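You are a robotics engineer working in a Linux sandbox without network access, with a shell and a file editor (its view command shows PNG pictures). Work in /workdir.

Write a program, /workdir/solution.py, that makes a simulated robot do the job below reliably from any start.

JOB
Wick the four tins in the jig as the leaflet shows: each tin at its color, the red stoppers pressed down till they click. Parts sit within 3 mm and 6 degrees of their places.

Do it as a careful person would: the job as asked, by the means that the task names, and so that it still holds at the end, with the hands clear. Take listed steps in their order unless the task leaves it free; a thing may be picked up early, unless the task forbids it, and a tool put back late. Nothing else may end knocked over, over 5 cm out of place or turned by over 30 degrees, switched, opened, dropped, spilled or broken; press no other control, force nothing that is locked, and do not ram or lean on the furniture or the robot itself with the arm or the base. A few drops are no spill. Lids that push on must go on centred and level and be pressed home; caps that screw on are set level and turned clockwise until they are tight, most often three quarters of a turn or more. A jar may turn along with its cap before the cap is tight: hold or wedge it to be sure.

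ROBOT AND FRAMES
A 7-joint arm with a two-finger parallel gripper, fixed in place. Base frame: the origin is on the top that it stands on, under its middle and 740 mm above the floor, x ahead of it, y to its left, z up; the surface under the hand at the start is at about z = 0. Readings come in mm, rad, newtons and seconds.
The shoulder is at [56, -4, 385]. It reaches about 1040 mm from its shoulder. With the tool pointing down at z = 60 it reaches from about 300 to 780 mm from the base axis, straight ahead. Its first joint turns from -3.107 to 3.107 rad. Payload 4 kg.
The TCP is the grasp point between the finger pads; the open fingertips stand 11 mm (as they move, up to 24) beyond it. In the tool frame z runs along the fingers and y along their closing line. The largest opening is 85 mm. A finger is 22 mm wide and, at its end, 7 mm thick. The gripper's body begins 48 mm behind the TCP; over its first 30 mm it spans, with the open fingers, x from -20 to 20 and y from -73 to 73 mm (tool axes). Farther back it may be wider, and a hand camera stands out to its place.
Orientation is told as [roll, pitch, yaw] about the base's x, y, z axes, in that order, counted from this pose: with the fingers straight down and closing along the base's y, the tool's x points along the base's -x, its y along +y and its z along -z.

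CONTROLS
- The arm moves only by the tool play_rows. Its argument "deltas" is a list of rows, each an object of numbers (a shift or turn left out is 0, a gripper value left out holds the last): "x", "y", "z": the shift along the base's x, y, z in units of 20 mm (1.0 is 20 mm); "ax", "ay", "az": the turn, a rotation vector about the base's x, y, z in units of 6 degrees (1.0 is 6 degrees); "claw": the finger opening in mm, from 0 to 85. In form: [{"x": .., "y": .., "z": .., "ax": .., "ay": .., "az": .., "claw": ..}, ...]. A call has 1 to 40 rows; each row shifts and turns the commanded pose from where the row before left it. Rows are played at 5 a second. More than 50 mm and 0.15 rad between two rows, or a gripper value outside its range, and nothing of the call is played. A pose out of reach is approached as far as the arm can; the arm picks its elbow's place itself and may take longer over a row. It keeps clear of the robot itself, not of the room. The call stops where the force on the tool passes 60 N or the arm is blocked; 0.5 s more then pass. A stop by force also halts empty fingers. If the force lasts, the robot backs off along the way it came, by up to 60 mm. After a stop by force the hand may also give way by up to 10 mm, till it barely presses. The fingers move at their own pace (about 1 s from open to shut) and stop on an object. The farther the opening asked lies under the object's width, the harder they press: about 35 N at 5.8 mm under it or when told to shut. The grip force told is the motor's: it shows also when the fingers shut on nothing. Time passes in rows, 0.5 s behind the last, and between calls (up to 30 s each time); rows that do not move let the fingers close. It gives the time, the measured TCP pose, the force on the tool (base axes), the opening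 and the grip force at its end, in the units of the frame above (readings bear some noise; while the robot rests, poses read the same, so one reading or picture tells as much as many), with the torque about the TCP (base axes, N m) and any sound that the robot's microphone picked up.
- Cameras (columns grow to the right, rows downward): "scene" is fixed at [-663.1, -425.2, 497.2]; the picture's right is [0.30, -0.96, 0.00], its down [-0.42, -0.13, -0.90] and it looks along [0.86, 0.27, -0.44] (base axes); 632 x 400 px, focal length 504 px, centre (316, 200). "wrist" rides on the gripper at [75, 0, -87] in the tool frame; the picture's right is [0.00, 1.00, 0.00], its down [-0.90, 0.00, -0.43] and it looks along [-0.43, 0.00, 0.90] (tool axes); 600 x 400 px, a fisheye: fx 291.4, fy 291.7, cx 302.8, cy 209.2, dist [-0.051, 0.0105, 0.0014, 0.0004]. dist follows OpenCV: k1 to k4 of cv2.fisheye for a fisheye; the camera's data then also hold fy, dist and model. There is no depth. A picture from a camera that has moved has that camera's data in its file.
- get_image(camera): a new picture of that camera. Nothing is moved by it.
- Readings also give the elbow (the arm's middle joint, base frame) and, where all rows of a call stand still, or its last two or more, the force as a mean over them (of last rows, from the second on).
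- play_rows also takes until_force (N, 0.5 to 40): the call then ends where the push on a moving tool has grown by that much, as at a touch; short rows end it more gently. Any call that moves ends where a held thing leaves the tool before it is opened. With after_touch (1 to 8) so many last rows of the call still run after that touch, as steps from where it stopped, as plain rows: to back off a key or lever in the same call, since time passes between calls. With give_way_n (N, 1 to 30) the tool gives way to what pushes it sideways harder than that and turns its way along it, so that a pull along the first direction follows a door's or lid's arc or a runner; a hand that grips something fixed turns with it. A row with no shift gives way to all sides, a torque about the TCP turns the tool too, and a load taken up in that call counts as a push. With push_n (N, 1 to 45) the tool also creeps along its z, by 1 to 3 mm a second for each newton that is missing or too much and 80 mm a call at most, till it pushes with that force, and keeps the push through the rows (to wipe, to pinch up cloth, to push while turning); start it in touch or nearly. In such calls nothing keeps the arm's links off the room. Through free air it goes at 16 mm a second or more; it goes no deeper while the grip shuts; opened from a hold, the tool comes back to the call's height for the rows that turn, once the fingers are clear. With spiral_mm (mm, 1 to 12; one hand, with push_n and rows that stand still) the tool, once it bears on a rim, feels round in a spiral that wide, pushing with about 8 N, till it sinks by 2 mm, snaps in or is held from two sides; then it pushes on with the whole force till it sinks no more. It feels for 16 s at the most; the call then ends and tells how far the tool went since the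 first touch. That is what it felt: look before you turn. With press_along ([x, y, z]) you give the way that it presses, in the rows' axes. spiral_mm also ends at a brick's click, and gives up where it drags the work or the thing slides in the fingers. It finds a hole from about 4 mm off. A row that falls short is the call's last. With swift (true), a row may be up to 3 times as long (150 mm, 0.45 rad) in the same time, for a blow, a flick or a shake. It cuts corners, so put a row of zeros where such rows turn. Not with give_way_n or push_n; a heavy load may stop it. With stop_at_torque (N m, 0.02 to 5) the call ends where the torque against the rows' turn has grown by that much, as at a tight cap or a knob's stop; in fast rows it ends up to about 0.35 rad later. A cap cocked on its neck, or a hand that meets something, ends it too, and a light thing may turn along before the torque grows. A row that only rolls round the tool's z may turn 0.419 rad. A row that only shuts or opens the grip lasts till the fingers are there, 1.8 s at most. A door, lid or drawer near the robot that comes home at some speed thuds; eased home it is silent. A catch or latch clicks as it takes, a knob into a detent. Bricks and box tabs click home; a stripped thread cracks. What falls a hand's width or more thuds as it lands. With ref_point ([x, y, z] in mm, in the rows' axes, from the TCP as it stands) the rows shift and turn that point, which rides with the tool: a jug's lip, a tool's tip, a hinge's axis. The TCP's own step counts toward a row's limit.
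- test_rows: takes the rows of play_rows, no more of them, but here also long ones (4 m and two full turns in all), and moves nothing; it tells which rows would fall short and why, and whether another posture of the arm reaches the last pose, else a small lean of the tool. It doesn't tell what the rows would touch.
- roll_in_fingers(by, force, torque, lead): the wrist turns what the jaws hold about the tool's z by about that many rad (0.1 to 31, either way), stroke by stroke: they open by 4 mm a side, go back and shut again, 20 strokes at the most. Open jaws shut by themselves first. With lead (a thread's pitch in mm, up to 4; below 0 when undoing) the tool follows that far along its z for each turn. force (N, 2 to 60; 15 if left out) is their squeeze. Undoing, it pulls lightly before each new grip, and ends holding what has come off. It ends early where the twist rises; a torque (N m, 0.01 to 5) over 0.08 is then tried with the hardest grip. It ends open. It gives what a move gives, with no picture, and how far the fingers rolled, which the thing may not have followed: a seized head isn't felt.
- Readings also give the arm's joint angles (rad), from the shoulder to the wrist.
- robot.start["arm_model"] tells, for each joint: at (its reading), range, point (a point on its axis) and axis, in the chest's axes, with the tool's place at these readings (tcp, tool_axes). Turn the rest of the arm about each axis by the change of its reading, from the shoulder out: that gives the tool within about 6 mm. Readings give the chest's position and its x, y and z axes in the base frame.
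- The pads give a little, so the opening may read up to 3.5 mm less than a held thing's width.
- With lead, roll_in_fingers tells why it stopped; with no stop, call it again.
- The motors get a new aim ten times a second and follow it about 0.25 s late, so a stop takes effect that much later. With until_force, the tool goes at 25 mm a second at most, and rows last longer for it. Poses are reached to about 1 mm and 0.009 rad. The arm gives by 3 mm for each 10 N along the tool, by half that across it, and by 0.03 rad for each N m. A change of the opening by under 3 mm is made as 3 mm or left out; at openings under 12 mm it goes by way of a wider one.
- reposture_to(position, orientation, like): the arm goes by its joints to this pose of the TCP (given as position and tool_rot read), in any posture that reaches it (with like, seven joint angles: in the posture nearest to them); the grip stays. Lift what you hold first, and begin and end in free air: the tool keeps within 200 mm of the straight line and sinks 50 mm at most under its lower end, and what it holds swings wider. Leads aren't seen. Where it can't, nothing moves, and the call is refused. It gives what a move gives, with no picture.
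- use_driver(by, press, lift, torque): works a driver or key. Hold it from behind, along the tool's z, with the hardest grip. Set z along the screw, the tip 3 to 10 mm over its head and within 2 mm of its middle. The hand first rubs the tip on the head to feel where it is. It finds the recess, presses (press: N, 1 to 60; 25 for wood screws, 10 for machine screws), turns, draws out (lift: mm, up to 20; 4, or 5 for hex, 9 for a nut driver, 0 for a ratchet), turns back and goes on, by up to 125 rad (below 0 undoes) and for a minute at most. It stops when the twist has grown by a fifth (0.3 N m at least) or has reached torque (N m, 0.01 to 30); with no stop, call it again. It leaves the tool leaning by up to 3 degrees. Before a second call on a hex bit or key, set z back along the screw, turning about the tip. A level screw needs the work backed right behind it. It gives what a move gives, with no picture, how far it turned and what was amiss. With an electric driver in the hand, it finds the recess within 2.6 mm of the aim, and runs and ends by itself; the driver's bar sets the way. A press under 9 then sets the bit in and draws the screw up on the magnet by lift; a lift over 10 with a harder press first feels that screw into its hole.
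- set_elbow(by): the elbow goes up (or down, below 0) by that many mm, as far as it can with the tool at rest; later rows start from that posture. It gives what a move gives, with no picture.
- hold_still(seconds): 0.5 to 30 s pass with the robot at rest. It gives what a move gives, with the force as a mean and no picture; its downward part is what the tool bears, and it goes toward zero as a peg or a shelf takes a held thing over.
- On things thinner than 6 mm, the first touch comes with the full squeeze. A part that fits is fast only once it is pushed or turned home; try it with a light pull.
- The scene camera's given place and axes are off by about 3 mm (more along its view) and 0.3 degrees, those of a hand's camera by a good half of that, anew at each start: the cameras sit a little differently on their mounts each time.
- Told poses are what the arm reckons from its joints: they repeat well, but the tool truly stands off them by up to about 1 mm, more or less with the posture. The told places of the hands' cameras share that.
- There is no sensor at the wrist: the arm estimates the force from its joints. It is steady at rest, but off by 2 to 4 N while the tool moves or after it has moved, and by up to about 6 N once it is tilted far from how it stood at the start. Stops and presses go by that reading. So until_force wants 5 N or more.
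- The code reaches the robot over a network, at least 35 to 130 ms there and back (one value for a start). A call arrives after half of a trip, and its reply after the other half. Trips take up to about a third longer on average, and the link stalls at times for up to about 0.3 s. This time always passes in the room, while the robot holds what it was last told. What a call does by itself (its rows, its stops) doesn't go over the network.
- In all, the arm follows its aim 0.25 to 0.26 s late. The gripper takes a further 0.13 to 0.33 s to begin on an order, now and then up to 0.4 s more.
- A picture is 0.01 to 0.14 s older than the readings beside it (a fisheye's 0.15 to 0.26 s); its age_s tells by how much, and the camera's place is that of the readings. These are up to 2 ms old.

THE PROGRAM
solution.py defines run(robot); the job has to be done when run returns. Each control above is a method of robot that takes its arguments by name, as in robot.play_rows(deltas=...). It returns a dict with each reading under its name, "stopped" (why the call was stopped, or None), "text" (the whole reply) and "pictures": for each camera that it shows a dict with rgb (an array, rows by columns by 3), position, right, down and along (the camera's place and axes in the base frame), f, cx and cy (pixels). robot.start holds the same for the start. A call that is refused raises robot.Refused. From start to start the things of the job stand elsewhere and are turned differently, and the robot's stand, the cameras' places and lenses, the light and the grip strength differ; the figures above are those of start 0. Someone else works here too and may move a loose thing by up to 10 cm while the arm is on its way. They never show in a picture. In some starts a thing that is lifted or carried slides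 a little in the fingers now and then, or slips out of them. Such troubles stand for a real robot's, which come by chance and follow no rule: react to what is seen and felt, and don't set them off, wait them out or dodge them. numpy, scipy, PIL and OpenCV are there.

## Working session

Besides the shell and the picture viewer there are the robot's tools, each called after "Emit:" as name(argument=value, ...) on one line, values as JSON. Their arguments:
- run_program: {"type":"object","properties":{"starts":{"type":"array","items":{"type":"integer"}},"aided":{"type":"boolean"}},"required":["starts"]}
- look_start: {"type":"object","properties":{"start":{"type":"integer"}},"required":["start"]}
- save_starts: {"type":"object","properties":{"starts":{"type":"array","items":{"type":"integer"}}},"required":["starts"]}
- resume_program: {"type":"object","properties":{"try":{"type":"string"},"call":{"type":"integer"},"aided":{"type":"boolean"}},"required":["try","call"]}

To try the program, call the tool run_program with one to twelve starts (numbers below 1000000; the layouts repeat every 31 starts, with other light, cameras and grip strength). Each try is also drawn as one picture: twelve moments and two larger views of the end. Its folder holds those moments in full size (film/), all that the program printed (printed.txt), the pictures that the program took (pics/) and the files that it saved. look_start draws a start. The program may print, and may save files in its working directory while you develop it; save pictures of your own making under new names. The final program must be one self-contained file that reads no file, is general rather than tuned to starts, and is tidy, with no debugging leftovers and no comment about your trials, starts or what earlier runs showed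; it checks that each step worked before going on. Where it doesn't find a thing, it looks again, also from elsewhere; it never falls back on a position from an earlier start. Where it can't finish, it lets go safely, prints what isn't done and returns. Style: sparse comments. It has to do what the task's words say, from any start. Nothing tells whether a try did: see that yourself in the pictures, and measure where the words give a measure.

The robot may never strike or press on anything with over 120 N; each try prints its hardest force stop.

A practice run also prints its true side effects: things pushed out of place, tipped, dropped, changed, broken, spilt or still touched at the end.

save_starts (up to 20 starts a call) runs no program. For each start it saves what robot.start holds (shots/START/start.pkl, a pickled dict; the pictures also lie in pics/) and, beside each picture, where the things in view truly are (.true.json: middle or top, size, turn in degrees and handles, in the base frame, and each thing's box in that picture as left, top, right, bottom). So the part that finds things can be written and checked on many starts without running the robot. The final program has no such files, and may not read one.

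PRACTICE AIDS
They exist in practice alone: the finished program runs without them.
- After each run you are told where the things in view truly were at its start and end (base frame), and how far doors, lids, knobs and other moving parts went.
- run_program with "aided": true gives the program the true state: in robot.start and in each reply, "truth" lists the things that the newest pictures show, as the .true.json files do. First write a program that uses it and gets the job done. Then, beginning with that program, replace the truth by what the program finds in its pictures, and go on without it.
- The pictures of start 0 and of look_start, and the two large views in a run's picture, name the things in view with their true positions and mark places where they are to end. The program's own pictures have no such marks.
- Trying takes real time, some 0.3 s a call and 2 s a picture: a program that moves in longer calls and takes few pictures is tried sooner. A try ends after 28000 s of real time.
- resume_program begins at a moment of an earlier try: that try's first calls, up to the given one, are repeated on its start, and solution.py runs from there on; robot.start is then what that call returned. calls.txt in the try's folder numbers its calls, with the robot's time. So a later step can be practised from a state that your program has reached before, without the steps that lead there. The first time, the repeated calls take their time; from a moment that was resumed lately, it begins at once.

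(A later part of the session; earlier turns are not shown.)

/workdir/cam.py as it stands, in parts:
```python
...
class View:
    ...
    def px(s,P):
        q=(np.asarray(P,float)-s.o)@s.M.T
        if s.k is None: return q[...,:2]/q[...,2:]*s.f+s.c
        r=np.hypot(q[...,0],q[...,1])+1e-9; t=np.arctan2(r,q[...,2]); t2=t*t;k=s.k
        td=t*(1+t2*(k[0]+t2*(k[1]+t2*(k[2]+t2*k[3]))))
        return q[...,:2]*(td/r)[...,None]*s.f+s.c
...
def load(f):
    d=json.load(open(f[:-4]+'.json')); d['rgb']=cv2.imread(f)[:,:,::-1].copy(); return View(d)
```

Emit:
run_program(starts=[0])

```text
start 0: the program ran to its end; ended at 76 s after 65 calls; force stops 0; side effects: none; picture: runs/004_start0/film.png
truly, at the start (base frame, mm): teal tin middle [419.0, -53.0, 21.0], turned -142.0 degrees; waxed wick middle [380.0, -102.0, 37.0], turned 75.0 degrees; wick bar middle [-59.0, -200.0, 6.0], turned 167.0 degrees; pink tin middle [462.0, 97.0, 21.0], turned -9.0 degrees; waxed wick middle [310.0, -168.0, 37.0], turned 101.0 degrees; wick bar middle [-107.0, -284.0, 6.0], turned -136.0 degrees; yellow tin middle [503.0, -138.0, 21.0], turned 34.0 degrees; waxed wick middle [273.0, -360.0, 37.0], turned 164.0 degrees; wick bar middle [56.0, -527.0, 6.0], turned 159.0 degrees; blue tin middle [331.0, 122.0, 21.0], turned -77.0 degrees; waxed wick middle [187.0, -335.0, 37.0], turned 69.0 degrees; wick bar middle [-109.0, -412.0, 6.0], turned 122.0 degrees; red wick stopper middle [204.0, -292.0, 7.0], turned -26.0 degrees; red wick stopper middle [54.0, -372.0, 7.0], turned -135.0 degrees; red wick stopper middle [52.0, -419.0, 7.0], turned 122.0 degrees; red wick stopper middle [16.0, -404.0, 7.0], turned 10.0 degrees
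truly, at the end (base frame, mm): teal tin middle [419.0, -53.0, 21.0], turned -142.0 degrees; waxed wick middle [380.0, -102.0, 37.0], turned 75.0 degrees; wick bar middle [-59.0, -200.0, 6.0], turned 167.0 degrees; pink tin middle [462.0, 97.0, 21.0], turned -9.0 degrees; waxed wick middle [310.0, -168.0, 37.0], turned 101.0 degrees; wick bar middle [-107.0, -284.0, 6.0], turned -136.0 degrees; yellow tin middle [503.0, -138.0, 21.0], turned 34.0 degrees; waxed wick middle [273.0, -360.0, 37.0], turned 164.0 degrees; wick bar middle [56.0, -527.0, 6.0], turned 159.0 degrees; blue tin middle [331.0, 122.0, 21.0], turned -77.0 degrees; waxed wick middle [187.0, -335.0, 37.0], turned 69.0 degrees; wick bar middle [-109.0, -412.0, 6.0], turned 122.0 degrees; red wick stopper middle [204.0, -292.0, 7.0], turned -26.0 degrees; red wick stopper middle [54.0, -372.0, 7.0], turned -135.0 degrees; red wick stopper middle [52.0, -419.0, 7.0], turned 122.0 degrees; red wick stopper middle [16.0, -404.0, 7.0], turned 10.0 degrees
93, 0.634, 0.028, 2.363, -0.127, 0.147, -1.251]
still [0. 0. 0.] err [ 0.1  0.7 -0. ] [ 1. -2.  2.] None 62.9 [-0.1, 0.4, -1.4] [-1.393, 0.634, 0.028, 2.363, -0.127, 0.147, -1.251]
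dz2 [ 0.  0. -2.] err [ 0.1  0.5 -0.7] [ 1. -2.  2.] None 63.7 [0.0, -0.1, -0.3] [-1.393, 0.641, 0.026, 2.363, -0.127, 0.14, -1.251]
dz2 [ 0.  0. -2.] err [-0.1  0.9 -0.5] [ 1. -2.  2.] None 64.5 [-0.1, 0.3, 0.3] [-1.395, 0.648, 0.024, 2.365, -0.129, 0.131, -1.25]
dz2 [ 0.  0. -2.] err [ 0.2  0.6 -0.6] [ 1. -2.  2.] None 65.4 [-1.0, 0.2, 0.8] [-1.396, 0.654, 0.023, 2.365, -0.129, 0.124, -1.25]
dz2 [ 0.  0. -2.] err [ 0.3  1.  -0.8] [ 1. -2.  2.] None 66.2 [-1.4, -1.5, 0.9] [-1.396, 0.661, 0.021, 2.365, -0.131, 0.117, -1.248]
dz2 [ 0.  0. -2.] err [ 0.1  0.9 -0.7] [ 1. -2.  2.] None 67.0 [-0.2, -1.0, -0.4] [-1.398, 0.668, 0.019, 2.367, -0.131, 0.108, -1.248]
dz2 [ 0.  0. -2.] err [-0.1  1.1 -0.8] [ 1. -2.  2.] None 67.9 [-0.1, 0.1, 1.1] [-1.4, 0.675, 0.017, 2.367, -0.131, 0.101, -1.246]
 [127.7 128.6  18.3] err [-0.4  1.9 -1. ] [-4.  1. -0.] None 72.5 [-1.3, -0.3, 0.5] [-0.923, 0.618, -0.246, 2.532, 1.536, 0.147, -1.599]
time_s: 72.5
position: [235.6, -161.1, 109.0]
tool_rot: [0.004, 0.002, 2.356]
contact_force: [-1.3, -0.3, 0.5]
moment: [0.12, -0.2, 0.12]
finger_gap: 85.1
grip_force: 0.1
joint angles: [-0.923, 0.618, -0.246, 2.532, 1.536, 0.147, -1.599]
elbow: [202.1, -196.9, 729.0]
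joints allow a turn about the tool's z of: [3.665, -4.538]
chest position: [-0.1, -0.0, 384.8]
chest axes: [[1.0, 0.0, 0.0], [0.0, 1.0, 0.0], [0.0, 0.0, 1.0]]
 [  0.   0. -20.] err [ 0.   1.3 -0.7] [ 6.  3. -0.] None 73.6 [-1.5, 0.2, 0.2] [-1.045, 0.731, -0.403, 2.525, 1.819, 0.272, -1.878]
 [-10.  10.   0.] err [ 9.7 -7.7 -0.6] [ 4.  4. -0.] None 74.7 [-0.6, 1.2, 0.7] [-1.21, 0.81, -0.648, 2.524, 1.721, 0.457, -1.796]
time_s: 74.7
position: [235.7, -160.7, 89.4]
tool_rot: [0.0, -0.006, 2.356]
contact_force: [-0.6, 1.2, 0.7]
moment: [-0.17, -0.04, 0.02]
finger_gap: 85.1
grip_force: 0.1
joint angles: [-1.21, 0.81, -0.648, 2.524, 1.721, 0.457, -1.796]
elbow: [159.9, -285.0, 678.0]
out of reach, approached as far as the arm can: row 1 (row 1: joint 4 at its end (1 is at the shoulder); short by 13.0 mm and 0.0 rad)
joints allow a turn about the tool's z of: [1.222, -4.887]
chest position: [-0.1, -0.0, 384.8]
chest axes: [[1.0, 0.0, 0.0], [0.0, 1.0, 0.0], [0.0, 0.0, 1.0]]
 [ 20. -20.  10.] err [ 8.9 -7.8 -0.6] [ 3.  3. -0.] None 75.6 [-1.0, -0.1, -0.8] [-1.229, 0.768, -0.658, 2.435, 1.447, 0.442, -1.499]
```

Emit:
save_starts(starts=[31,32,40,71,62])

```text
shots/31: start.pkl, pics/000_scene.true.json, pics/000_wrist.true.json
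shots/32: start.pkl, pics/000_scene.true.json, pics/000_wrist.true.json
shots/40: start.pkl, pics/000_scene.true.json, pics/000_wrist.true.json
shots/71: start.pkl, pics/000_scene.true.json, pics/000_wrist.true.json
shots/62: start.pkl, pics/000_scene.true.json, pics/000_wrist.true.json
```

```bash
cd /workdir; cat $(ls -d runs/* | tail -1)/printed.txt | cut -c1-260; python3 - <<'E'
import json,pickle
for i in (0,31,62,1,32,9,40,71):
    t=json.load(open(f'shots/{i}/pics/000_scene.true.json'))['things']; s=pickle.load(open(f'shots/{i}/start.pkl','rb'))
    print(i,[(x['centre'],x['tilt']) for x in t[:3]],s['position'],s['pictures']['scene']['position'])
E
```

```text
 [-148.7  115.2  -33.7] err [ 0.3 -0.2  0.4] [0. 0. 0.] None 2.0 [0.0, 0.8, -0.5] [-0.747, 0.272, 0.141, 2.274, -0.066, 0.599, -2.204]
 [-10.  30. -20.] err [ 0.6  0.6 -0.3] [ 2. -3.  4.] None 4.8 [-1.1, -0.1, 0.4] [-0.939, 0.29, -0.145, 2.379, 0.08, 0.476, -1.361]
 [-10. -30.   0.] err [0.8 0.7 0.5] [3. 0. 3.] None 8.0 [0.4, 1.0, -0.1] [-1.328, 0.361, -0.515, 2.318, 0.344, 0.534, -0.241]
 [  0. -10.   0.] err [ 0.6  0.4 -0.1] [-3.  1. -1.] None 10.9 [0.0, 1.4, 1.0] [-1.564, 0.456, -0.817, 2.292, 0.599, 0.611, 0.639]
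 [  0. -20. -20.] err [1.1 0.9 0.1] [ 5. -2. -0.] None 13.9 [-0.1, -0.8, -0.6] [-1.733, 0.691, -1.082, 2.258, 0.941, 0.764, 1.557]
 [ 70. 100. -80.] err [0.5 1.  0.4] [ 3. -0. -0.] None 18.5 [-1.8, -0.2, -0.2] [-0.632, 0.644, -0.093, 2.396, 0.473, 0.117, -0.698]
 [-150. -140.    0.] err [-0.1  0.3  0.4] [3. 0. 2.] None 20.7 [0.4, -1.4, 0.0] [-1.461, 0.67, -0.25, 2.327, 0.756, 0.223, -0.265]
 [10. 20. 10.] err [-0.5  0.8  0.4] [-5. -2.  6.] None 24.3 [-0.3, -0.1, 0.8] [-1.218, 0.604, 0.005, 2.389, -0.026, 0.143, -1.105]
 [-52. -20.   0.] err [0.5 0.8 0.3] [ 0.  0. -0.] None 27.5 [-0.6, -0.2, -1.7] [-1.625, 0.637, -0.29, 2.356, 0.798, 0.239, -0.176]
still [0. 0. 0.] err [0.4 1.  0.2] [0. 0. 2.] None 28.3 [-0.4, -0.1, -1.4] [-1.625, 0.637, -0.288, 2.356, 0.798, 0.239, -0.176]
still [0. 0. 0.] err [0.4 1.  0.2] [0. 0. 2.] None 29.1 [-0.7, -0.1, -1.3] [-1.625, 0.637, -0.288, 2.356, 0.798, 0.239, -0.176]
still [0. 0. 0.] err [0.4 1.  0.2] [0. 0. 2.] None 29.9 [-0.5, -0.2, -1.4] [-1.625, 0.637, -0.288, 2.356, 0.798, 0.239, -0.176]
small [ 0.2 -0.2  1. ] err [0.1 1.3 0.4] [0. 0. 2.] None 30.8 [-0.3, -0.7, -0.5] [-1.628, 0.634, -0.293, 2.356, 0.794, 0.243, -0.173]
small [ 0.2 -0.8  0.5] err [ 0.2  0.8 -0.3] [0. 0. 2.] None 31.7 [-0.5, -0.6, -0.1] [-1.632, 0.635, -0.297, 2.353, 0.792, 0.246, -0.171]
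small [ 2.   1.4 -1.1] err [-0.   1.2 -0.1] [0. 0. 2.] None 32.8 [-1.4, -1.0, 0.1] [-1.614, 0.637, -0.284, 2.358, 0.796, 0.237, -0.182]
small [-1.9 -0.9  0.1] err [0.9 0.6 0.7] [0. 0. 2.] None 33.8 [-1.1, 0.6, 0.0] [-1.628, 0.635, -0.295, 2.353, 0.791, 0.244, -0.173]
small [-3.5 -0.3 -1.9] err [ 0.4  1.1 -0.1] [0. 0. 2.] None 34.8 [-0.9, 0.6, 0.0] [-1.63, 0.642, -0.281, 2.356, 0.803, 0.232, -0.169]
small [-1.1 -0.8 -0.5] err [0.6 1.8 0.4] [0. 0. 2.] None 35.7 [-1.1, 0.2, 0.2] [-1.632, 0.642, -0.279, 2.356, 0.803, 0.232, -0.168]
small [ 0.6  1.6 -0.2] err [0.5 0.8 0.4] [0. 0. 2.] None 36.6 [-1.0, 0.4, -0.2] [-1.627, 0.641, -0.276, 2.36, 0.805, 0.227, -0.171]
small [ 2.  -1.   0.5] err [ 0.3  0.9 -0.4] [0. 0. 2.] None 37.4 [-0.9, 0.3, -0.4] [-1.625, 0.642, -0.279, 2.354, 0.801, 0.232, -0.171]
small [ 1.4  0.1 -1.1] err [0.5 1.5 0. ] [1. 1. 2.] None 38.2 [-1.0, 0.1, -0.4] [-1.614, 0.646, -0.274, 2.354, 0.801, 0.229, -0.178]
small [-1.4 -0.7  0.3] err [0.4 1.  0.1] [0. 0. 2.] None 39.0 [-0.1, 0.4, -0.2] [-1.621, 0.644, -0.278, 2.354, 0.801, 0.23, -0.173]
dz2 [ 0.  0. -2.] err [0.3 0.9 0.3] [0. 0. 2.] None 39.9 [0.1, 0.3, 0.5] [-1.616, 0.649, -0.269, 2.353, 0.805, 0.223, -0.175]
dz2 [ 0.  0. -2.] err [ 0.4  1.1 -0.2] [ 1. -1.  2.] None 40.7 [-0.9, -0.5, 0.8] [-1.606, 0.656, -0.255, 2.354, 0.81, 0.213, -0.182]
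dz2 [ 0.  0. -2.] err [ 0.4  1.  -0.2] [0. 0. 2.] None 41.6 [-1.3, -0.7, 0.1] [-1.597, 0.661, -0.243, 2.356, 0.815, 0.204, -0.185]
dz2 [ 0.  0. -2.] err [ 0.   0.7 -0.1] [0. 0. 2.] None 42.4 [0.0, -0.7, 0.1] [-1.588, 0.665, -0.23, 2.356, 0.82, 0.194, -0.19]
dz2 [ 0.  0. -2.] err [ 0.5  1.  -0.3] [0. 0. 2.] None 43.2 [-0.4, -0.9, 1.2] [-1.578, 0.67, -0.218, 2.358, 0.826, 0.183, -0.195]
dz2 [ 0.  0. -2.] err [ 0.3  1.  -0.3] [0. 0. 2.] None 44.1 [0.0, -0.4, 0.9] [-1.569, 0.677, -0.206, 2.358, 0.831, 0.173, -0.199]
dz2x [ 0.3  0.  -2. ] err [0.6 1.  0.1] [0. 0. 2.] None 44.9 [-0.3, 0.1, 0.9] [-1.559, 0.681, -0.195, 2.36, 0.833, 0.166, -0.204]
dz2x [ 0.3  0.  -2. ] err [ 0.5  1.  -0.2] [ 1. -1.  2.] None 45.8 [-0.8, 0.7, 1.4] [-1.55, 0.686, -0.183, 2.36, 0.836, 0.155, -0.208]
dz2x [ 0.3  0.  -2. ] err [ 0.4  1.2 -0.2] [0. 0. 2.] None 46.6 [-0.5, -0.5, 1.4] [-1.539, 0.693, -0.169, 2.36, 0.841, 0.145, -0.211]
dz2x [ 0.3  0.  -2. ] err [-0.2  1.1 -0.2] [0. 0. 2.] None 47.5 [0.5, -0.2, 1.3] [-1.529, 0.698, -0.157, 2.361, 0.845, 0.134, -0.215]
dz2x [ 0.3  0.  -2. ] err [0.4 1.  0.4] [0. 0. 2.] None 48.3 [-0.4, 0.2, 0.6] [-1.52, 0.702, -0.148, 2.361, 0.846, 0.127, -0.218]
dz2x [ 0.3  0.  -2. ] err [ 0.1  0.4 -0.2] [0. 0. 2.] None 49.1 [0.6, -0.1, 0.9] [-1.511, 0.709, -0.134, 2.36, 0.848, 0.117, -0.222]
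 [ 0.  0. 20.] err [ 0.6  1.1 -0.3] [0. 0. 2.] None 51.8 [-1.4, 0.4, -0.7] [-1.593, 0.654, -0.248, 2.356, 0.805, 0.208, -0.182]
 [  0.   0. -20.] err [ 0.2  0.5 -0. ] [0. 0. 2.] None 54.4 [0.1, 0.3, 1.9] [-1.51, 0.709, -0.134, 2.36, 0.841, 0.117, -0.215]
 [ 0.  0. 20.] err [0.4 1.  1. ] [-3. -0.  2.] None 55.3 [0.4, -0.7, -0.1] [-1.593, 0.651, -0.248, 2.356, 0.801, 0.209, -0.176]
 [  0.   0. -20.] err [0.2 1.2 0.1] [ 1. -1.  2.] None 56.7 [-0.4, 0.6, 1.2] [-1.51, 0.707, -0.134, 2.361, 0.84, 0.117, -0.211]
 [ 0.  0. 20.] err [ 0.2  1.1 -0.3] [ 0. -1. -0.] None 60.3 [-0.3, 0.5, -1.6] [-1.391, 0.634, 0.028, 2.363, -0.127, 0.147, -1.253]
still [0. 0. 0.] err [ 0.1  0.6 -0. ] [-1. -3.  2.] None 61.2 [-0.3, 0.4, -1.5] [-1.393, 0.634, 0.028, 2.363, -0.127, 0.147, -1.251]
still [0. 0. 0.] err [ 0.1  0.7 -0. ] [ 1. -2.  2.] None 62.0 [-0.1, 0.4, -1.4] [-1.393, 0.634, 0.028, 2.363, -0.127, 0.147, -1.251]
still [0. 0. 0.] err [ 0.1  0.7 -0. ] [ 1. -2.  2.] None 62.9 [-0.1, 0.4, -1.4] [-1.393, 0.634, 0.028, 2.363, -0.127, 0.147, -1.251]
dz2 [ 0.  0. -2.] err [ 0.1  0.5 -0.7] [ 1. -2.  2.] None 63.7 [0.0, -0.1, -0.3] [-1.393, 0.641, 0.026, 2.363, -0.127, 0.14, -1.251]
dz2 [ 0.  0. -2.] err [-0.1  0.9 -0.5] [ 1. -2.  2.] None 64.5 [-0.1, 0.3, 0.3] [-1.395, 0.648, 0.024, 2.365, -0.129, 0.131, -1.25]
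dz2 [ 0.  0. -2.] err [ 0.2  0.6 -0.6] [ 1. -2.  2.] None 65.4 [-1.0, 0.2, 0.8] [-1.396, 0.654, 0.023, 2.365, -0.129, 0.124, -1.25]
dz2 [ 0.  0. -2.] err [ 0.3  1.  -0.8] [ 1. -2.  2.] None 66.2 [-1.4, -1.5, 0.9] [-1.396, 0.661, 0.021, 2.365, -0.131, 0.117, -1.248]
dz2 [ 0.  0. -2.] err [ 0.1  0.9 -0.7] [ 1. -2.  2.] None 67.0 [-0.2, -1.0, -0.4] [-1.398, 0.668, 0.019, 2.367, -0.131, 0.108, -1.248]
dz2 [ 0.  0. -2.] err [-0.1  1.1 -0.8] [ 1. -2.  2.] None 67.9 [-0.1, 0.1, 1.1] [-1.4, 0.675, 0.017, 2.367, -0.131, 0.101, -1.246]
 [127.7 128.6  18.3] err [-0.4  1.9 -1. ] [-4.  1. -0.] None 72.5 [-1.3, -0.3, 0.5] [-0.923, 0.618, -0.246, 2.532, 1.536, 0.147, -1.599]
time_s: 72.5
position: [235.6, -161.1, 109.0]
tool_rot: [0.004, 0.002, 2.356]
contact_force: [-1.3, -0.3, 0.5]
moment: [0.12, -0.2, 0.12]
finger_gap: 85.1
grip_force: 0.1
joint angles: [-0.923, 0.618, -0.246, 2.532, 1.536, 0.147, -1.599]
elbow: [202.1, -196.9, 729.0]
joints allow a turn about the tool's z of: [3.665, -4.538]
chest position: [-0.1, -0.0, 384.8]
chest axes: [[1.0, 0.0, 0.0], [0.0, 1.0, 0.0], [0.0, 0.0, 1.0]]
 [  0.   0. -20.] err [ 0.   1.3 -0.7] [ 6.  3. -0.] None 73.6 [-1.5, 0.2, 0.2] [-1.045, 0.731, -0.403, 2.525, 1.819, 0.272, -1.878]
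 [-10.  10.   0.] err [ 9.7 -7.7 -0.6] [ 4.  4. -0.] None 74.7 [-0.6, 1.2, 0.7] [-1.21, 0.81, -0.648, 2.524, 1.721, 0.457, -1.796]
time_s: 74.7
position: [235.7, -160.7, 89.4]
tool_rot: [0.0, -0.006, 2.356]
contact_force: [-0.6, 1.2, 0.7]
moment: [-0.17, -0.04, 0.02]
finger_gap: 85.1
grip_force: 0.1
joint angles: [-1.21, 0.81, -0.648, 2.524, 1.721, 0.457, -1.796]
elbow: [159.9, -285.0, 678.0]
out of reach, approached as far as the arm can: row 1 (row 1: joint 4 at its end (1 is at the shoulder); short by 13.0 mm and 0.0 rad)
joints allow a turn about the tool's z of: [1.222, -4.887]
chest position: [-0.1, -0.0, 384.8]
chest axes: [[1.0, 0.0, 0.0], [0.0, 1.0, 0.0], [0.0, 0.0, 1.0]]
 [ 20. -20.  10.] err [ 8.9 -7.8 -0.6] [ 3.  3. -0.] None 75.6 [-1.0, -0.1, -0.8] [-1.229, 0.768, -0.658, 2.435, 1.447, 0.442, -1.499]
0 [([419.0, -53.0, 21.0], 0), ([380.0, -102.0, 37.0], 0), ([-59.0, -200.0, 6.0], 0)] [398.7, -335.2, 253.7] [-663.1 -425.2  497.2]
31 [([419.0, -53.0, 21.0], 0), ([380.0, -102.0, 37.0], 0), ([-59.0, -200.0, 6.0], 0)] [492.6, 46.8, 328.2] [-613.6 -635.9  356.6]
62 [([419.0, -53.0, 21.0], 0), ([380.0, -102.0, 37.0], 0), ([-59.0, -200.0, 6.0], 0)] [516.6, 168.5, 313.5] [-651.7 -508.6  466.8]
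1 [([398.0, 446.0, 21.0], 0), ([379.0, 359.0, 37.0], 0), ([138.0, -124.0, 6.0], 0)] [111.9, 432.2, 290.0] [-452.9  844.   546.5]
32 [([398.0, 446.0, 21.0], 0), ([379.0, 359.0, 37.0], 0), ([138.0, -124.0, 6.0], 0)] [416.9, 236.2, 318.9] [-187.7 1084.9  331.9]
9 [([402.0, 535.0, 21.0], 0), ([317.0, 431.0, 25.0], 64), ([159.0, 229.0, 6.0], 0)] [244.6, 485.4, 266.1] [-184.7 1128.9  472.8]
40 [([402.0, 535.0, 21.0], 0), ([317.0, 431.0, 25.0], 64), ([159.0, 229.0, 6.0], 0)] [-60.8, 455.5, 345.8] [-205.1 1133.5  432.5]
71 [([402.0, 536.0, 21.0], 0), ([317.0, 432.0, 25.0], 64), ([159.0, 229.0, 6.0], 0)] [-41.6, 458.0, 344.2] [-147.1 1135.   504.3]
```

```bash
cd /workdir
cat > m.py <<'E'
from cam import *; from mont import mont
from scipy.optimize import least_squares
from scipy.spatial.transform import Rotation as Rot
import copy
S=pickle.load(open('runs/004_start0/shots.pkl','rb'))
V0=[View(s['pictures']['wrist']) for s in S]
for v in V0: v.M=Rot.from_matrix(v.M).as_matrix(); v.img=v.rgb.astype(np.float32)
dark=np.max([v.rgb.max(2) for v in V0],0)<95
dark=cv2.dilate(dark.astype(np.uint8),np.ones((15,15)))>0
def cal(v,m):
    w=copy.copy(v); w.o=v.o+m[:3]@v.M; w.M=Rot.from_rotvec(m[3:6]/1000).as_matrix().T@v.M; return w
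def rect(c,w,h,n=8):
    t=np.linspace(-.85,.85,n);t2=np.linspace(-.7,.7,max(3,int(n*h/w)));P=[];N=[]
    for s in(-1,1):
        P+=[np.c_[t*w/2,0*t+s*h/2],np.c_[0*t2+s*w/2,t2*h/2]];N+=[np.tile([0,s],(len(t),1)),np.tile([s,0],(len(t2),1))]
    return np.vstack(P)+c,np.vstack(N)
def model(g):
    x,y,a,z,pitch,lw,lh,ly,r,W,H,oy=g
    P=[];N=[];K=[]
    for i in range(4):
        p,n=rect([(i-1.5)*pitch,ly],lw,lh,14);P+=[p];N+=[n];K+=[0]*len(p)
        t=np.arange(36)*np.pi/18;n=np.c_[np.cos(t),np.sin(t)];P+=[n*r+[(i-1.5)*pitch,0]];N+=[n];K+=[1]*36
    p,n=rect([0,oy],W,H,40);P+=[p];N+=[n];K+=[2]*len(p)
    R=Rot.from_euler('z',a,degrees=True).as_matrix()[:,:2]
    return np.vstack(P)@R.T+[x,y,z],np.vstack(N)@R.T,np.array(K)
def edges(v,P,N,K,reach):
    uv=v.px(P);t=v.px(P+.1*np.cross([0,0,1],N))-uv;t/=np.linalg.norm(t,axis=1)[:,None];n=t[:,::-1]*[1,-1]
    n*=np.sign(((v.px(P+.1*N)-uv)*n).sum(1))[:,None]
    s=np.arange(-reach,reach+.01,.25)
    def prof(d):
        out=0
        for k in(-1,0,1):
            q=(uv[:,None]+n[:,None]*(s+d)[None,:,None]+k*t[:,None]).astype(np.float32); out=out+cv2.remap(v.img,q[...,0],q[...,1],cv2.INTER_CUBIC)/3
        return out
    G=prof(.75)-prof(-.75); g=np.linalg.norm(G,axis=2); g[K==1]=G[K==1].sum(2)/1.7; g[K==2]=-G[K==2][:,:,0]*1.5
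    j=g.argmax(1);ok=(j>0)&(j<len(s)-1);j=j.clip(1,len(s)-2);i=np.arange(len(j))
    a,b,c=g[i,j-1],g[i,j],g[i,j+1];d=s[j]+.25*.5*(a-c)/(a-2*b+c-1e-6)
    ok&=(b>12)&(uv[:,0]>5)&(uv[:,0]<595)&(uv[:,1]>5)&(uv[:,1]<395); ok[ok]&=~dark[uv[ok,1].astype(int),uv[ok,0].astype(int)]
    return uv+n*d[:,None],n,ok
for mode in('cam','tcp'):
  V=V0
  if mode=='tcp':
    V=[copy.copy(v) for v in V0]
    for v,s in zip(V,S): v.o=s['p']+s['R']@[74.7,0,-87.5]; v.M=np.array([[0,1,0],[-.9026,0,-.4305],[-.4305,0,.9026]])@s['R'].T
  x=np.r_[np.zeros(6),204.5,-194,45,20,90,60,17,45,30,370,100,8]
  for reach in(5,3,2,2):
    P,N,K=model(x[6:]);E=[edges(cal(v,x),P,N,K,reach) for v in V]
    def res(x,sp=False):
        P=model(x[6:])[0];r=[((cal(v,x).px(P[ok])-q[ok])*n[ok]).sum(1) for v,(q,n,ok) in zip(V[:8],E)]
        return r if sp else np.concatenate(r)
    x=least_squares(res,x,loss='soft_l1',f_scale=.5).x
  print(mode,x.round(2),[round(np.median(abs(r)),2) for r in res(x,1)])
  P=model(x[6:])[0]
  for v,(q,n,ok) in zip(V,E):
    w=cal(v,x);f=lambda d:((w.px(P[ok]+d)-q[ok])*n[ok]).sum(1)
    r=least_squares(f,np.zeros(3),loss='soft_l1',f_scale=.5);print(r.x.round(2),np.median(abs(r.fun)).round(2),ok.sum())
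E
python3 m.py
```

```text
cam [   1.31  -10.23   20.81   -3.7     2.12    2.06  207.48 -194.01   44.96
   -3.43   89.8    60.06   13.42   47.59   30.03  368.63   99.26    8.03] [np.float64(0.25), np.float64(0.21), np.float64(0.25), np.float64(0.22), np.float64(0.15), np.float64(0.31), np.float64(0.22), np.float64(0.29)]
[ 0.01 -0.07 -0.62] 0.19 303
[ 0.01 -0.1  -0.04] 0.21 314
[ 0.27 -0.09  0.1 ] 0.18 348
[ 0.  -0.2  0.1] 0.18 341
[0.02 0.03 0.11] 0.15 291
[0.17 0.28 0.26] 0.26 290
[-0.06  0.04 -0.07] 0.23 307
[-0.11  0.16 -0.24] 0.26 273
[-0.32 -0.13 -0.08] 0.25 338
[-0.25  0.12 -0.21] 0.23 332
[-0.01  0.33 -0.3 ] 0.21 329
[-0.57  0.15 -0.1 ] 0.25 335
[-0.27  0.14 -0.08] 0.22 336Traceback (most recent call last):
  File "/workdir/m.py", line 51, in <module>
    x=least_squares(res,x,loss='soft_l1',f_scale=.5).x
      ~~~~~~~~~~~~~^^^^^^^^^^^^^^^^^^^^^^^^^^^^^^^^^
    return func(*args, **kwargs)
    result = trf(vector_fun.fun, vector_fun.jac, x0, f0, J0, lb, ub, ftol, xtol,
                 gtol, max_nfev, x_scale, loss_function, tr_solver,
                 tr_options.copy(), verbose, callback=callback_wrapped)
    return trf_no_bounds(
        fun, jac, x0, f0, J0, ftol, xtol, gtol, max_nfev, x_scale,
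        loss_function, tr_solver, tr_options, verbose, callback=callback)
    f_new = fun(x_new)
    self._update_fun()
    ~~~~~~~~~~~~~~~~^^
    self.f = self.fun_wrapped(xp_copy(self.x))
             ~~~~~~~~~~~~~~~~^^^^^^^^^^^^^^^^^
    return np.atleast_1d(self.fun(x))
                         ~~~~~~~~^^^
    return self.f(x, *self.args, **self.kwargs)
           ~~~~~~^^^^^^^^^^^^^^^^^^^^^^^^^^^^^^
  File "/workdir/m.py", line 49, in res
    P=model(x[6:])[0];r=[((cal(v,x).px(P[ok])-q[ok])*n[ok]).sum(1) for v,(q,n,ok) in zip(V[:8],E)]
                                       ~^^^^
IndexError: boolean index did not match indexed array along axis 0; size of axis is 388 but size of corresponding boolean axis is 380
```

```bash
cd /workdir; sed -i 's/max(3,int(n\*h\/w))/n\/\/3/; s/return r if sp else np.concatenate(r)/return r if sp else np.concatenate(r+[x[:3]*.5])/; s/204.5,-194,45,20,90,60,17,45,30,370,100,8/207.4,-194,45,20,90,60,17,45.5,30,370,100,8/; s/in(5,3,2,2)/in(3,2,1.5,1.5)/' m.py; python3 m.py; cp m.py calib0.py
```

```text
cam [   1.28   -0.59    0.64   -3.62    2.11    2.38  207.5  -194.01   44.91
   19.     89.79   60.05   18.01   45.26   30.02  368.47   99.24    8.02] [np.float64(0.21), np.float64(0.18), np.float64(0.26), np.float64(0.15), np.float64(0.14), np.float64(0.3), np.float64(0.22), np.float64(0.29)]
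[ 0.03 -0.07 -0.56] 0.2 338
[-0.07 -0.13 -0.06] 0.17 346
[ 0.31 -0.13  0.1 ] 0.19 377
[ 0.02 -0.08  0.08] 0.14 383
[-0.04 -0.07  0.06] 0.14 309
[0.19 0.29 0.26] 0.23 317
[-0.05  0.01 -0.08] 0.22 340
[-0.11  0.22 -0.24] 0.24 297
[-0.27 -0.14 -0.13] 0.2 367
[-0.21  0.12 -0.26] 0.19 366
[ 0.03  0.3  -0.32] 0.2 368
[-0.55  0.12 -0.09] 0.19 366
[-0.27  0.13 -0.05] 0.21 368
tcp [ 9.9000e-01 -8.1000e-01 -1.6000e-01 -3.5900e+00  3.0000e+00  2.6500e+00
  2.0726e+02 -1.9322e+02  4.4980e+01  1.9390e+01  8.9970e+01  6.0180e+01
  1.8040e+01  4.5340e+01  3.0070e+01  3.6935e+02  9.9400e+01  8.0500e+00] [np.float64(0.19), np.float64(0.23), np.float64(0.26), np.float64(0.15), np.float64(0.24), np.float64(0.3), np.float64(0.25), np.float64(0.29)]
[ 0.03  0.16 -0.46] 0.18 338
[-0.04 -0.18 -0.27] 0.17 346
[ 0.34 -0.03  0.03] 0.18 376
[-0.07  0.12 -0.18] 0.15 383
[ 0.15 -0.13 -0.35] 0.17 308
[0.15 0.18 0.32] 0.23 318
[-0.1   0.05  0.06] 0.24 340
[-0.29 -0.1  -0.2 ] 0.24 298
[-0.16  0.31  0.04] 0.21 368
[-0.09 -0.04 -0.09] 0.21 367
[-0.16  0.3   0.06] 0.19 368
[-0.2   0.29 -0.12] 0.2 368
[-0.15  0.38 -0.07] 0.2 369
```

```bash
cd /workdir
cat > base.py <<'E'
import numpy as np, cv2, pickle, time
from scipy.spatial.transform import Rotation as Rot
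R0=np.diag([-1.,1,-1])
def ori(yaw,tilt=0.):
    return Rot.from_euler('z',yaw,degrees=True).as_matrix()@Rot.from_euler('y',-tilt,degrees=True).as_matrix()@R0
KN={'stopped','text','time_s','position','tool_rot','contact_force','moment','finger_gap','grip_force','joint angles','elbow',"joints allow a turn about the tool's z of",'chest position','chest axes','truth','pictures'}
class A:
    def __init__(s,robot):
        s.r=robot; s.up(robot.start); s.shots=[]; s.cp,s.cR=s.p.copy(),s.R.copy()
    def up(s,o):
        s.o=o; s.p=np.array(o['position'],float); s.R=Rot.from_euler('xyz',o['tool_rot']).as_matrix()@R0
        return o
    def rep(s,t):
        o=s.o;print(t,s.p,'F',o['contact_force'],'gap',o['finger_gap'],o['grip_force'],o['stopped'] or '',{k:v for k,v in o.items() if k not in KN} or '')
    def go(s,p=None,R=None,claw=None,step=45,still=0,q=0,**k):
        p=s.cp if p is None else np.array(p,float); R=s.cR if R is None else R
        d=p-s.cp; w=Rot.from_matrix(R@s.cR.T).as_rotvec()
        n=int(max(1,np.ceil(np.linalg.norm(d)/step),np.ceil(np.linalg.norm(w)/.14)))
        row=dict(zip(('x','y','z','ax','ay','az'),map(float,np.r_[d/n/20,np.degrees(w)/n/6])))
        if claw is not None: row['claw']=claw
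        o=s.up(s.r.play_rows(deltas=[row]*n+[{'x':0.}]*still,**k)); s.cp,s.cR=p,R
        if o['stopped'] or 'out of reach' in o['text'] or 'push_n' in k: s.cp=s.p.copy(); q=0
        if not q: s.rep('go %s'%p.round(1))
        return o
    def z(s,z,**k): return s.go([s.cp[0],s.cp[1],z],**k)
    def claw(s,c):
        o=s.up(s.r.play_rows(deltas=[{'claw':c}])); s.rep('claw %s'%c); return o
    def pic(s,cam='wrist'):
        o=s.r.get_image(camera=cam); s.shots.append(dict(o,cam=cam,p=s.p,R=s.R)); pickle.dump(s.shots,open('shots.pkl','wb'))
        print('  pic',len(s.shots)-1,[(t['name'],t['centre'],t['tilt'],t['yaw'],t['foot_top_z']) for t in o.get('truth',[]) if np.hypot(*(t['centre']-s.p)[:2])<30]); return o
E
cat base.py > solution.py; cat >> solution.py <<'E'
def run(robot):
    a=A(robot); P=[111.9,-289.1]
    a.go([400,-100,200],ori(60),q=1); a.go([331,122,120],ori(110),q=1); a.z(42,q=1); a.pic(); a.claw(55); a.z(150,q=1); a.pic()
    a.go([330,-150,150],q=1); a.go(P+[150],ori(135),q=1); a.z(68); a.pic(); a.z(44,step=2,until_force=6); a.pic(); a.claw(70); a.z(150,q=1); a.pic()
    a.go([187,-335,150],claw=25,q=1); a.z(85,q=1); a.pic(); a.claw(0); a.pic(); a.z(160,q=1); a.pic(); a.go(P+[160],q=1); a.pic(); a.z(102); a.pic(); a.z(88,step=1,until_force=5); a.pic(); a.claw(20); a.pic(); a.z(150,q=1); a.pic()
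    a.go([-60,-350,100],ori(122),q=1); a.z(32,q=1); a.z(15,step=1,until_force=5); a.go(still=2);a.z(40)
    a.go([-109,-412,100],ori(122),claw=30,q=1); a.z(28,q=1); a.pic(); a.claw(11); a.z(150,q=1); a.pic()
    a.go(P+[150],ori(135),q=1); a.go([P[0]-20,P[1]-20,115]);a.pic(); a.go(P+[115]); a.pic(); a.z(100,step=1,until_force=5); a.pic(); a.z(65,step=2,until_force=5); a.pic(); a.claw(30); a.pic(); a.z(150,q=1); a.pic()
    a.go([54,-372,100],q=1); a.z(27.5,q=1); a.pic(); a.claw(0); a.z(150,q=1); a.pic()
    a.go(P+[150],q=1); a.z(118); a.pic(); a.z(100,step=1,until_force=6); a.pic(); a.z(70,step=2,until_force=10); a.pic(); a.z(70,step=1,until_force=30); a.pic(); a.claw(30); a.pic(); a.z(150); a.pic()
E
python3 - <<'E'
import pickle,numpy as np
from scipy.spatial.transform import Rotation as Rot
for s in pickle.load(open('runs/004_start0/shots.pkl','rb')):
    w=s['pictures']['wrist'];M=np.array([w['right'],w['down'],w['along']])
    print((w['position']-s['p']-s['R']@[74.7,0,-87.5]).round(2),(1000*Rot.from_matrix(M.T@np.array([[0,1,0],[-.9026,0,-.4305],[-.4305,0,.9026]])@s['R'].T).as_rotvec()).round(1))
E
```

```text
[-0.  -0.4 -0.3] [-1.8  0.5  0.2]
[-0.11 -0.73  0.12] [-1.4 -0.  -1.4]
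[ 0.63 -0.58 -0.05] [-2.1  0.6 -0.6]
[ 0.66 -0.27 -0.05] [-2.   0.  -0.9]
[-0.04  0.04  0.13] [-0.9 -0.1 -0.2]
[ 0.49 -0.52 -0.05] [-1.9  0.   0.6]
[ 0.58 -0.53  0.05] [-2.  -0.1 -1.2]
[ 0.31 -0.42  0.05] [-0.9  0.5 -0.6]
[ 0.48 -0.87  0.  ] [-2.  -0.  -1.2]
[ 0.48 -0.27 -0.1 ] [-1.7 -0.2 -1. ]
[ 0.88 -0.47 -0.4 ] [-1.4  0.  -0.7]
[ 0.18 -0.67  0.1 ] [-1.6 -0.4 -1. ]
[ 0.58 -0.77  0.  ] [-1.3 -0.1 -0.6]
```

Emit:
run_program(starts=[0], aided=true)

```text
start 0: the program ran to its end; ended at 86 s after 76 calls; force stops 0; side effects: none; picture: runs/006_start0/film.png
truly, at the start (base frame, mm): teal tin middle [419.0, -53.0, 21.0], turned -142.0 degrees; waxed wick middle [380.0, -102.0, 37.0], turned 75.0 degrees; wick bar middle [-59.0, -200.0, 6.0], turned 167.0 degrees; pink tin middle [462.0, 97.0, 21.0], turned -9.0 degrees; waxed wick middle [310.0, -168.0, 37.0], turned 101.0 degrees; wick bar middle [-107.0, -284.0, 6.0], turned -136.0 degrees; yellow tin middle [503.0, -138.0, 21.0], turned 34.0 degrees; waxed wick middle [273.0, -360.0, 37.0], turned 164.0 degrees; wick bar middle [56.0, -527.0, 6.0], turned 159.0 degrees; blue tin middle [331.0, 122.0, 21.0], turned -77.0 degrees; waxed wick middle [187.0, -335.0, 37.0], turned 69.0 degrees; wick bar middle [-109.0, -412.0, 6.0], turned 122.0 degrees; red wick stopper middle [204.0, -292.0, 7.0], turned -26.0 degrees; red wick stopper middle [54.0, -372.0, 7.0], turned -135.0 degrees; red wick stopper middle [52.0, -419.0, 7.0], turned 122.0 degrees; red wick stopper middle [16.0, -404.0, 7.0], turned 10.0 degrees
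truly, at the end (base frame, mm): teal tin middle [419.0, -53.0, 21.0], turned -142.0 degrees; waxed wick middle [380.0, -102.0, 37.0], turned 75.0 degrees; wick bar middle [-59.0, -200.0, 6.0], turned 167.0 degrees; pink tin middle [462.0, 97.0, 21.0], turned -9.0 degrees; waxed wick middle [310.0, -168.0, 37.0], turned 101.0 degrees; wick bar middle [-107.0, -284.0, 6.0], turned -136.0 degrees; yellow tin middle [503.0, -138.0, 21.0], turned 34.0 degrees; waxed wick middle [273.0, -360.0, 37.0], turned 164.0 degrees; wick bar middle [56.0, -527.0, 6.0], turned 159.0 degrees; blue tin middle [112.0, -289.0, 29.0], turned -53.0 degrees; waxed wick middle [112.0, -290.0, 49.0], turned 68.0 degrees; wick bar middle [111.0, -289.0, 51.0], turned 135.0 degrees; red wick stopper middle [204.0, -292.0, 7.0], turned -26.0 degrees; red wick stopper middle [112.0, -290.0, 64.0], turned -135.0 degrees; red wick stopper middle [52.0, -419.0, 7.0], turned 122.0 degrees; red wick stopper middle [16.0, -404.0, 7.0], turned 10.0 degrees
ar', [111.0, -289.0, 51.0], 0, 135.0, [45.0, 57.0]), ('red wick stopper', [111.0, -289.0, 97.0], 1, -135.0, [91.0, 104.0])]
go [ 111.9 -289.1  100. ] [ 112.4 -290.    99.4] F [0.0, 0.0, -0.6] gap 15.9 34.1  
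  pic 24 [('blue tin', [112.0, -289.0, 29.0], 0, -53.0, [8.0, 50.0]), ('waxed wick', [112.0, -289.0, 49.0], 1, 68.0, [12.0, 86.0]), ('wick bar', [111.0, -289.0, 51.0], 0, 135.0, [45.0, 57.0]), ('red wick stopper', [111.0, -289.0, 79.0], 1, -135.0, [72.0, 86.0])]
go [ 111.9 -289.1   70. ] [ 112.1 -289.9   84.9] F [-0.6, 0.2, -0.4] gap 15.9 34.2 stopped in row 11: the force on the tool changed by as much as was asked; the commanded pose now lies on the row's line, as far along as the tool got {'heard': 'snap', 'stopped in row 11': "the force on the tool changed by as much as was asked; the commanded pose now lies on the row's line, as far along as the tool got"}
  pic 25 [('blue tin', [112.0, -289.0, 29.0], 0, -53.0, [8.0, 50.0]), ('waxed wick', [111.0, -289.0, 49.0], 1, 68.0, [12.0, 86.0]), ('wick bar', [111.0, -289.0, 51.0], 0, 135.0, [45.0, 57.0]), ('red wick stopper', [111.0, -289.0, 64.0], 1, -135.0, [57.0, 70.0])]
go [ 112.1 -289.9   70. ] [ 112.7 -290.3   80.3] F [-0.1, 0.7, 4.3] gap 15.9 34.9 stopped in row 15: the force on the tool changed by as much as was asked; the commanded pose now lies on the row's line, as far along as the tool got {'stopped in row 15': "the force on the tool changed by as much as was asked; the commanded pose now lies on the row's line, as far along as the tool got"}
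  pic 26 [('blue tin', [112.0, -289.0, 29.0], 0, -53.0, [8.0, 50.0]), ('waxed wick', [112.0, -290.0, 49.0], 0, 68.0, [12.0, 86.0]), ('wick bar', [111.0, -289.0, 51.0], 0, 135.0, [45.0, 57.0]), ('red wick stopper', [112.0, -290.0, 63.0], 0, -135.0, [57.0, 70.0])]
claw 30 [ 112.7 -290.3   80.3] F [-0.8, 0.2, 0.7] gap 30.0 0.1  {'mean force': [-0.8, 0.12, 1.2]}
  pic 27 [('blue tin', [112.0, -289.0, 29.0], 0, -53.0, [8.0, 50.0]), ('waxed wick', [112.0, -290.0, 49.0], 0, 68.0, [12.0, 86.0]), ('wick bar', [111.0, -289.0, 51.0], 0, 135.0, [45.0, 57.0]), ('red wick stopper', [112.0, -290.0, 64.0], 0, -135.0, [57.0, 70.0])]
go [ 112.7 -290.3  150. ] [ 112.1 -290.   150.2] F [-0.8, -0.5, -1.1] gap 30.0 0.0  
  pic 28 [('blue tin', [112.0, -289.0, 29.0], 0, -53.0, [8.0, 50.0]), ('waxed wick', [112.0, -290.0, 49.0], 0, 68.0, [12.0, 86.0]), ('wick bar', [111.0, -289.0, 51.0], 0, 135.0, [45.0, 57.0]), ('red wick stopper', [112.0, -290.0, 64.0], 0, -135.0, [57.0, 70.0])]
```

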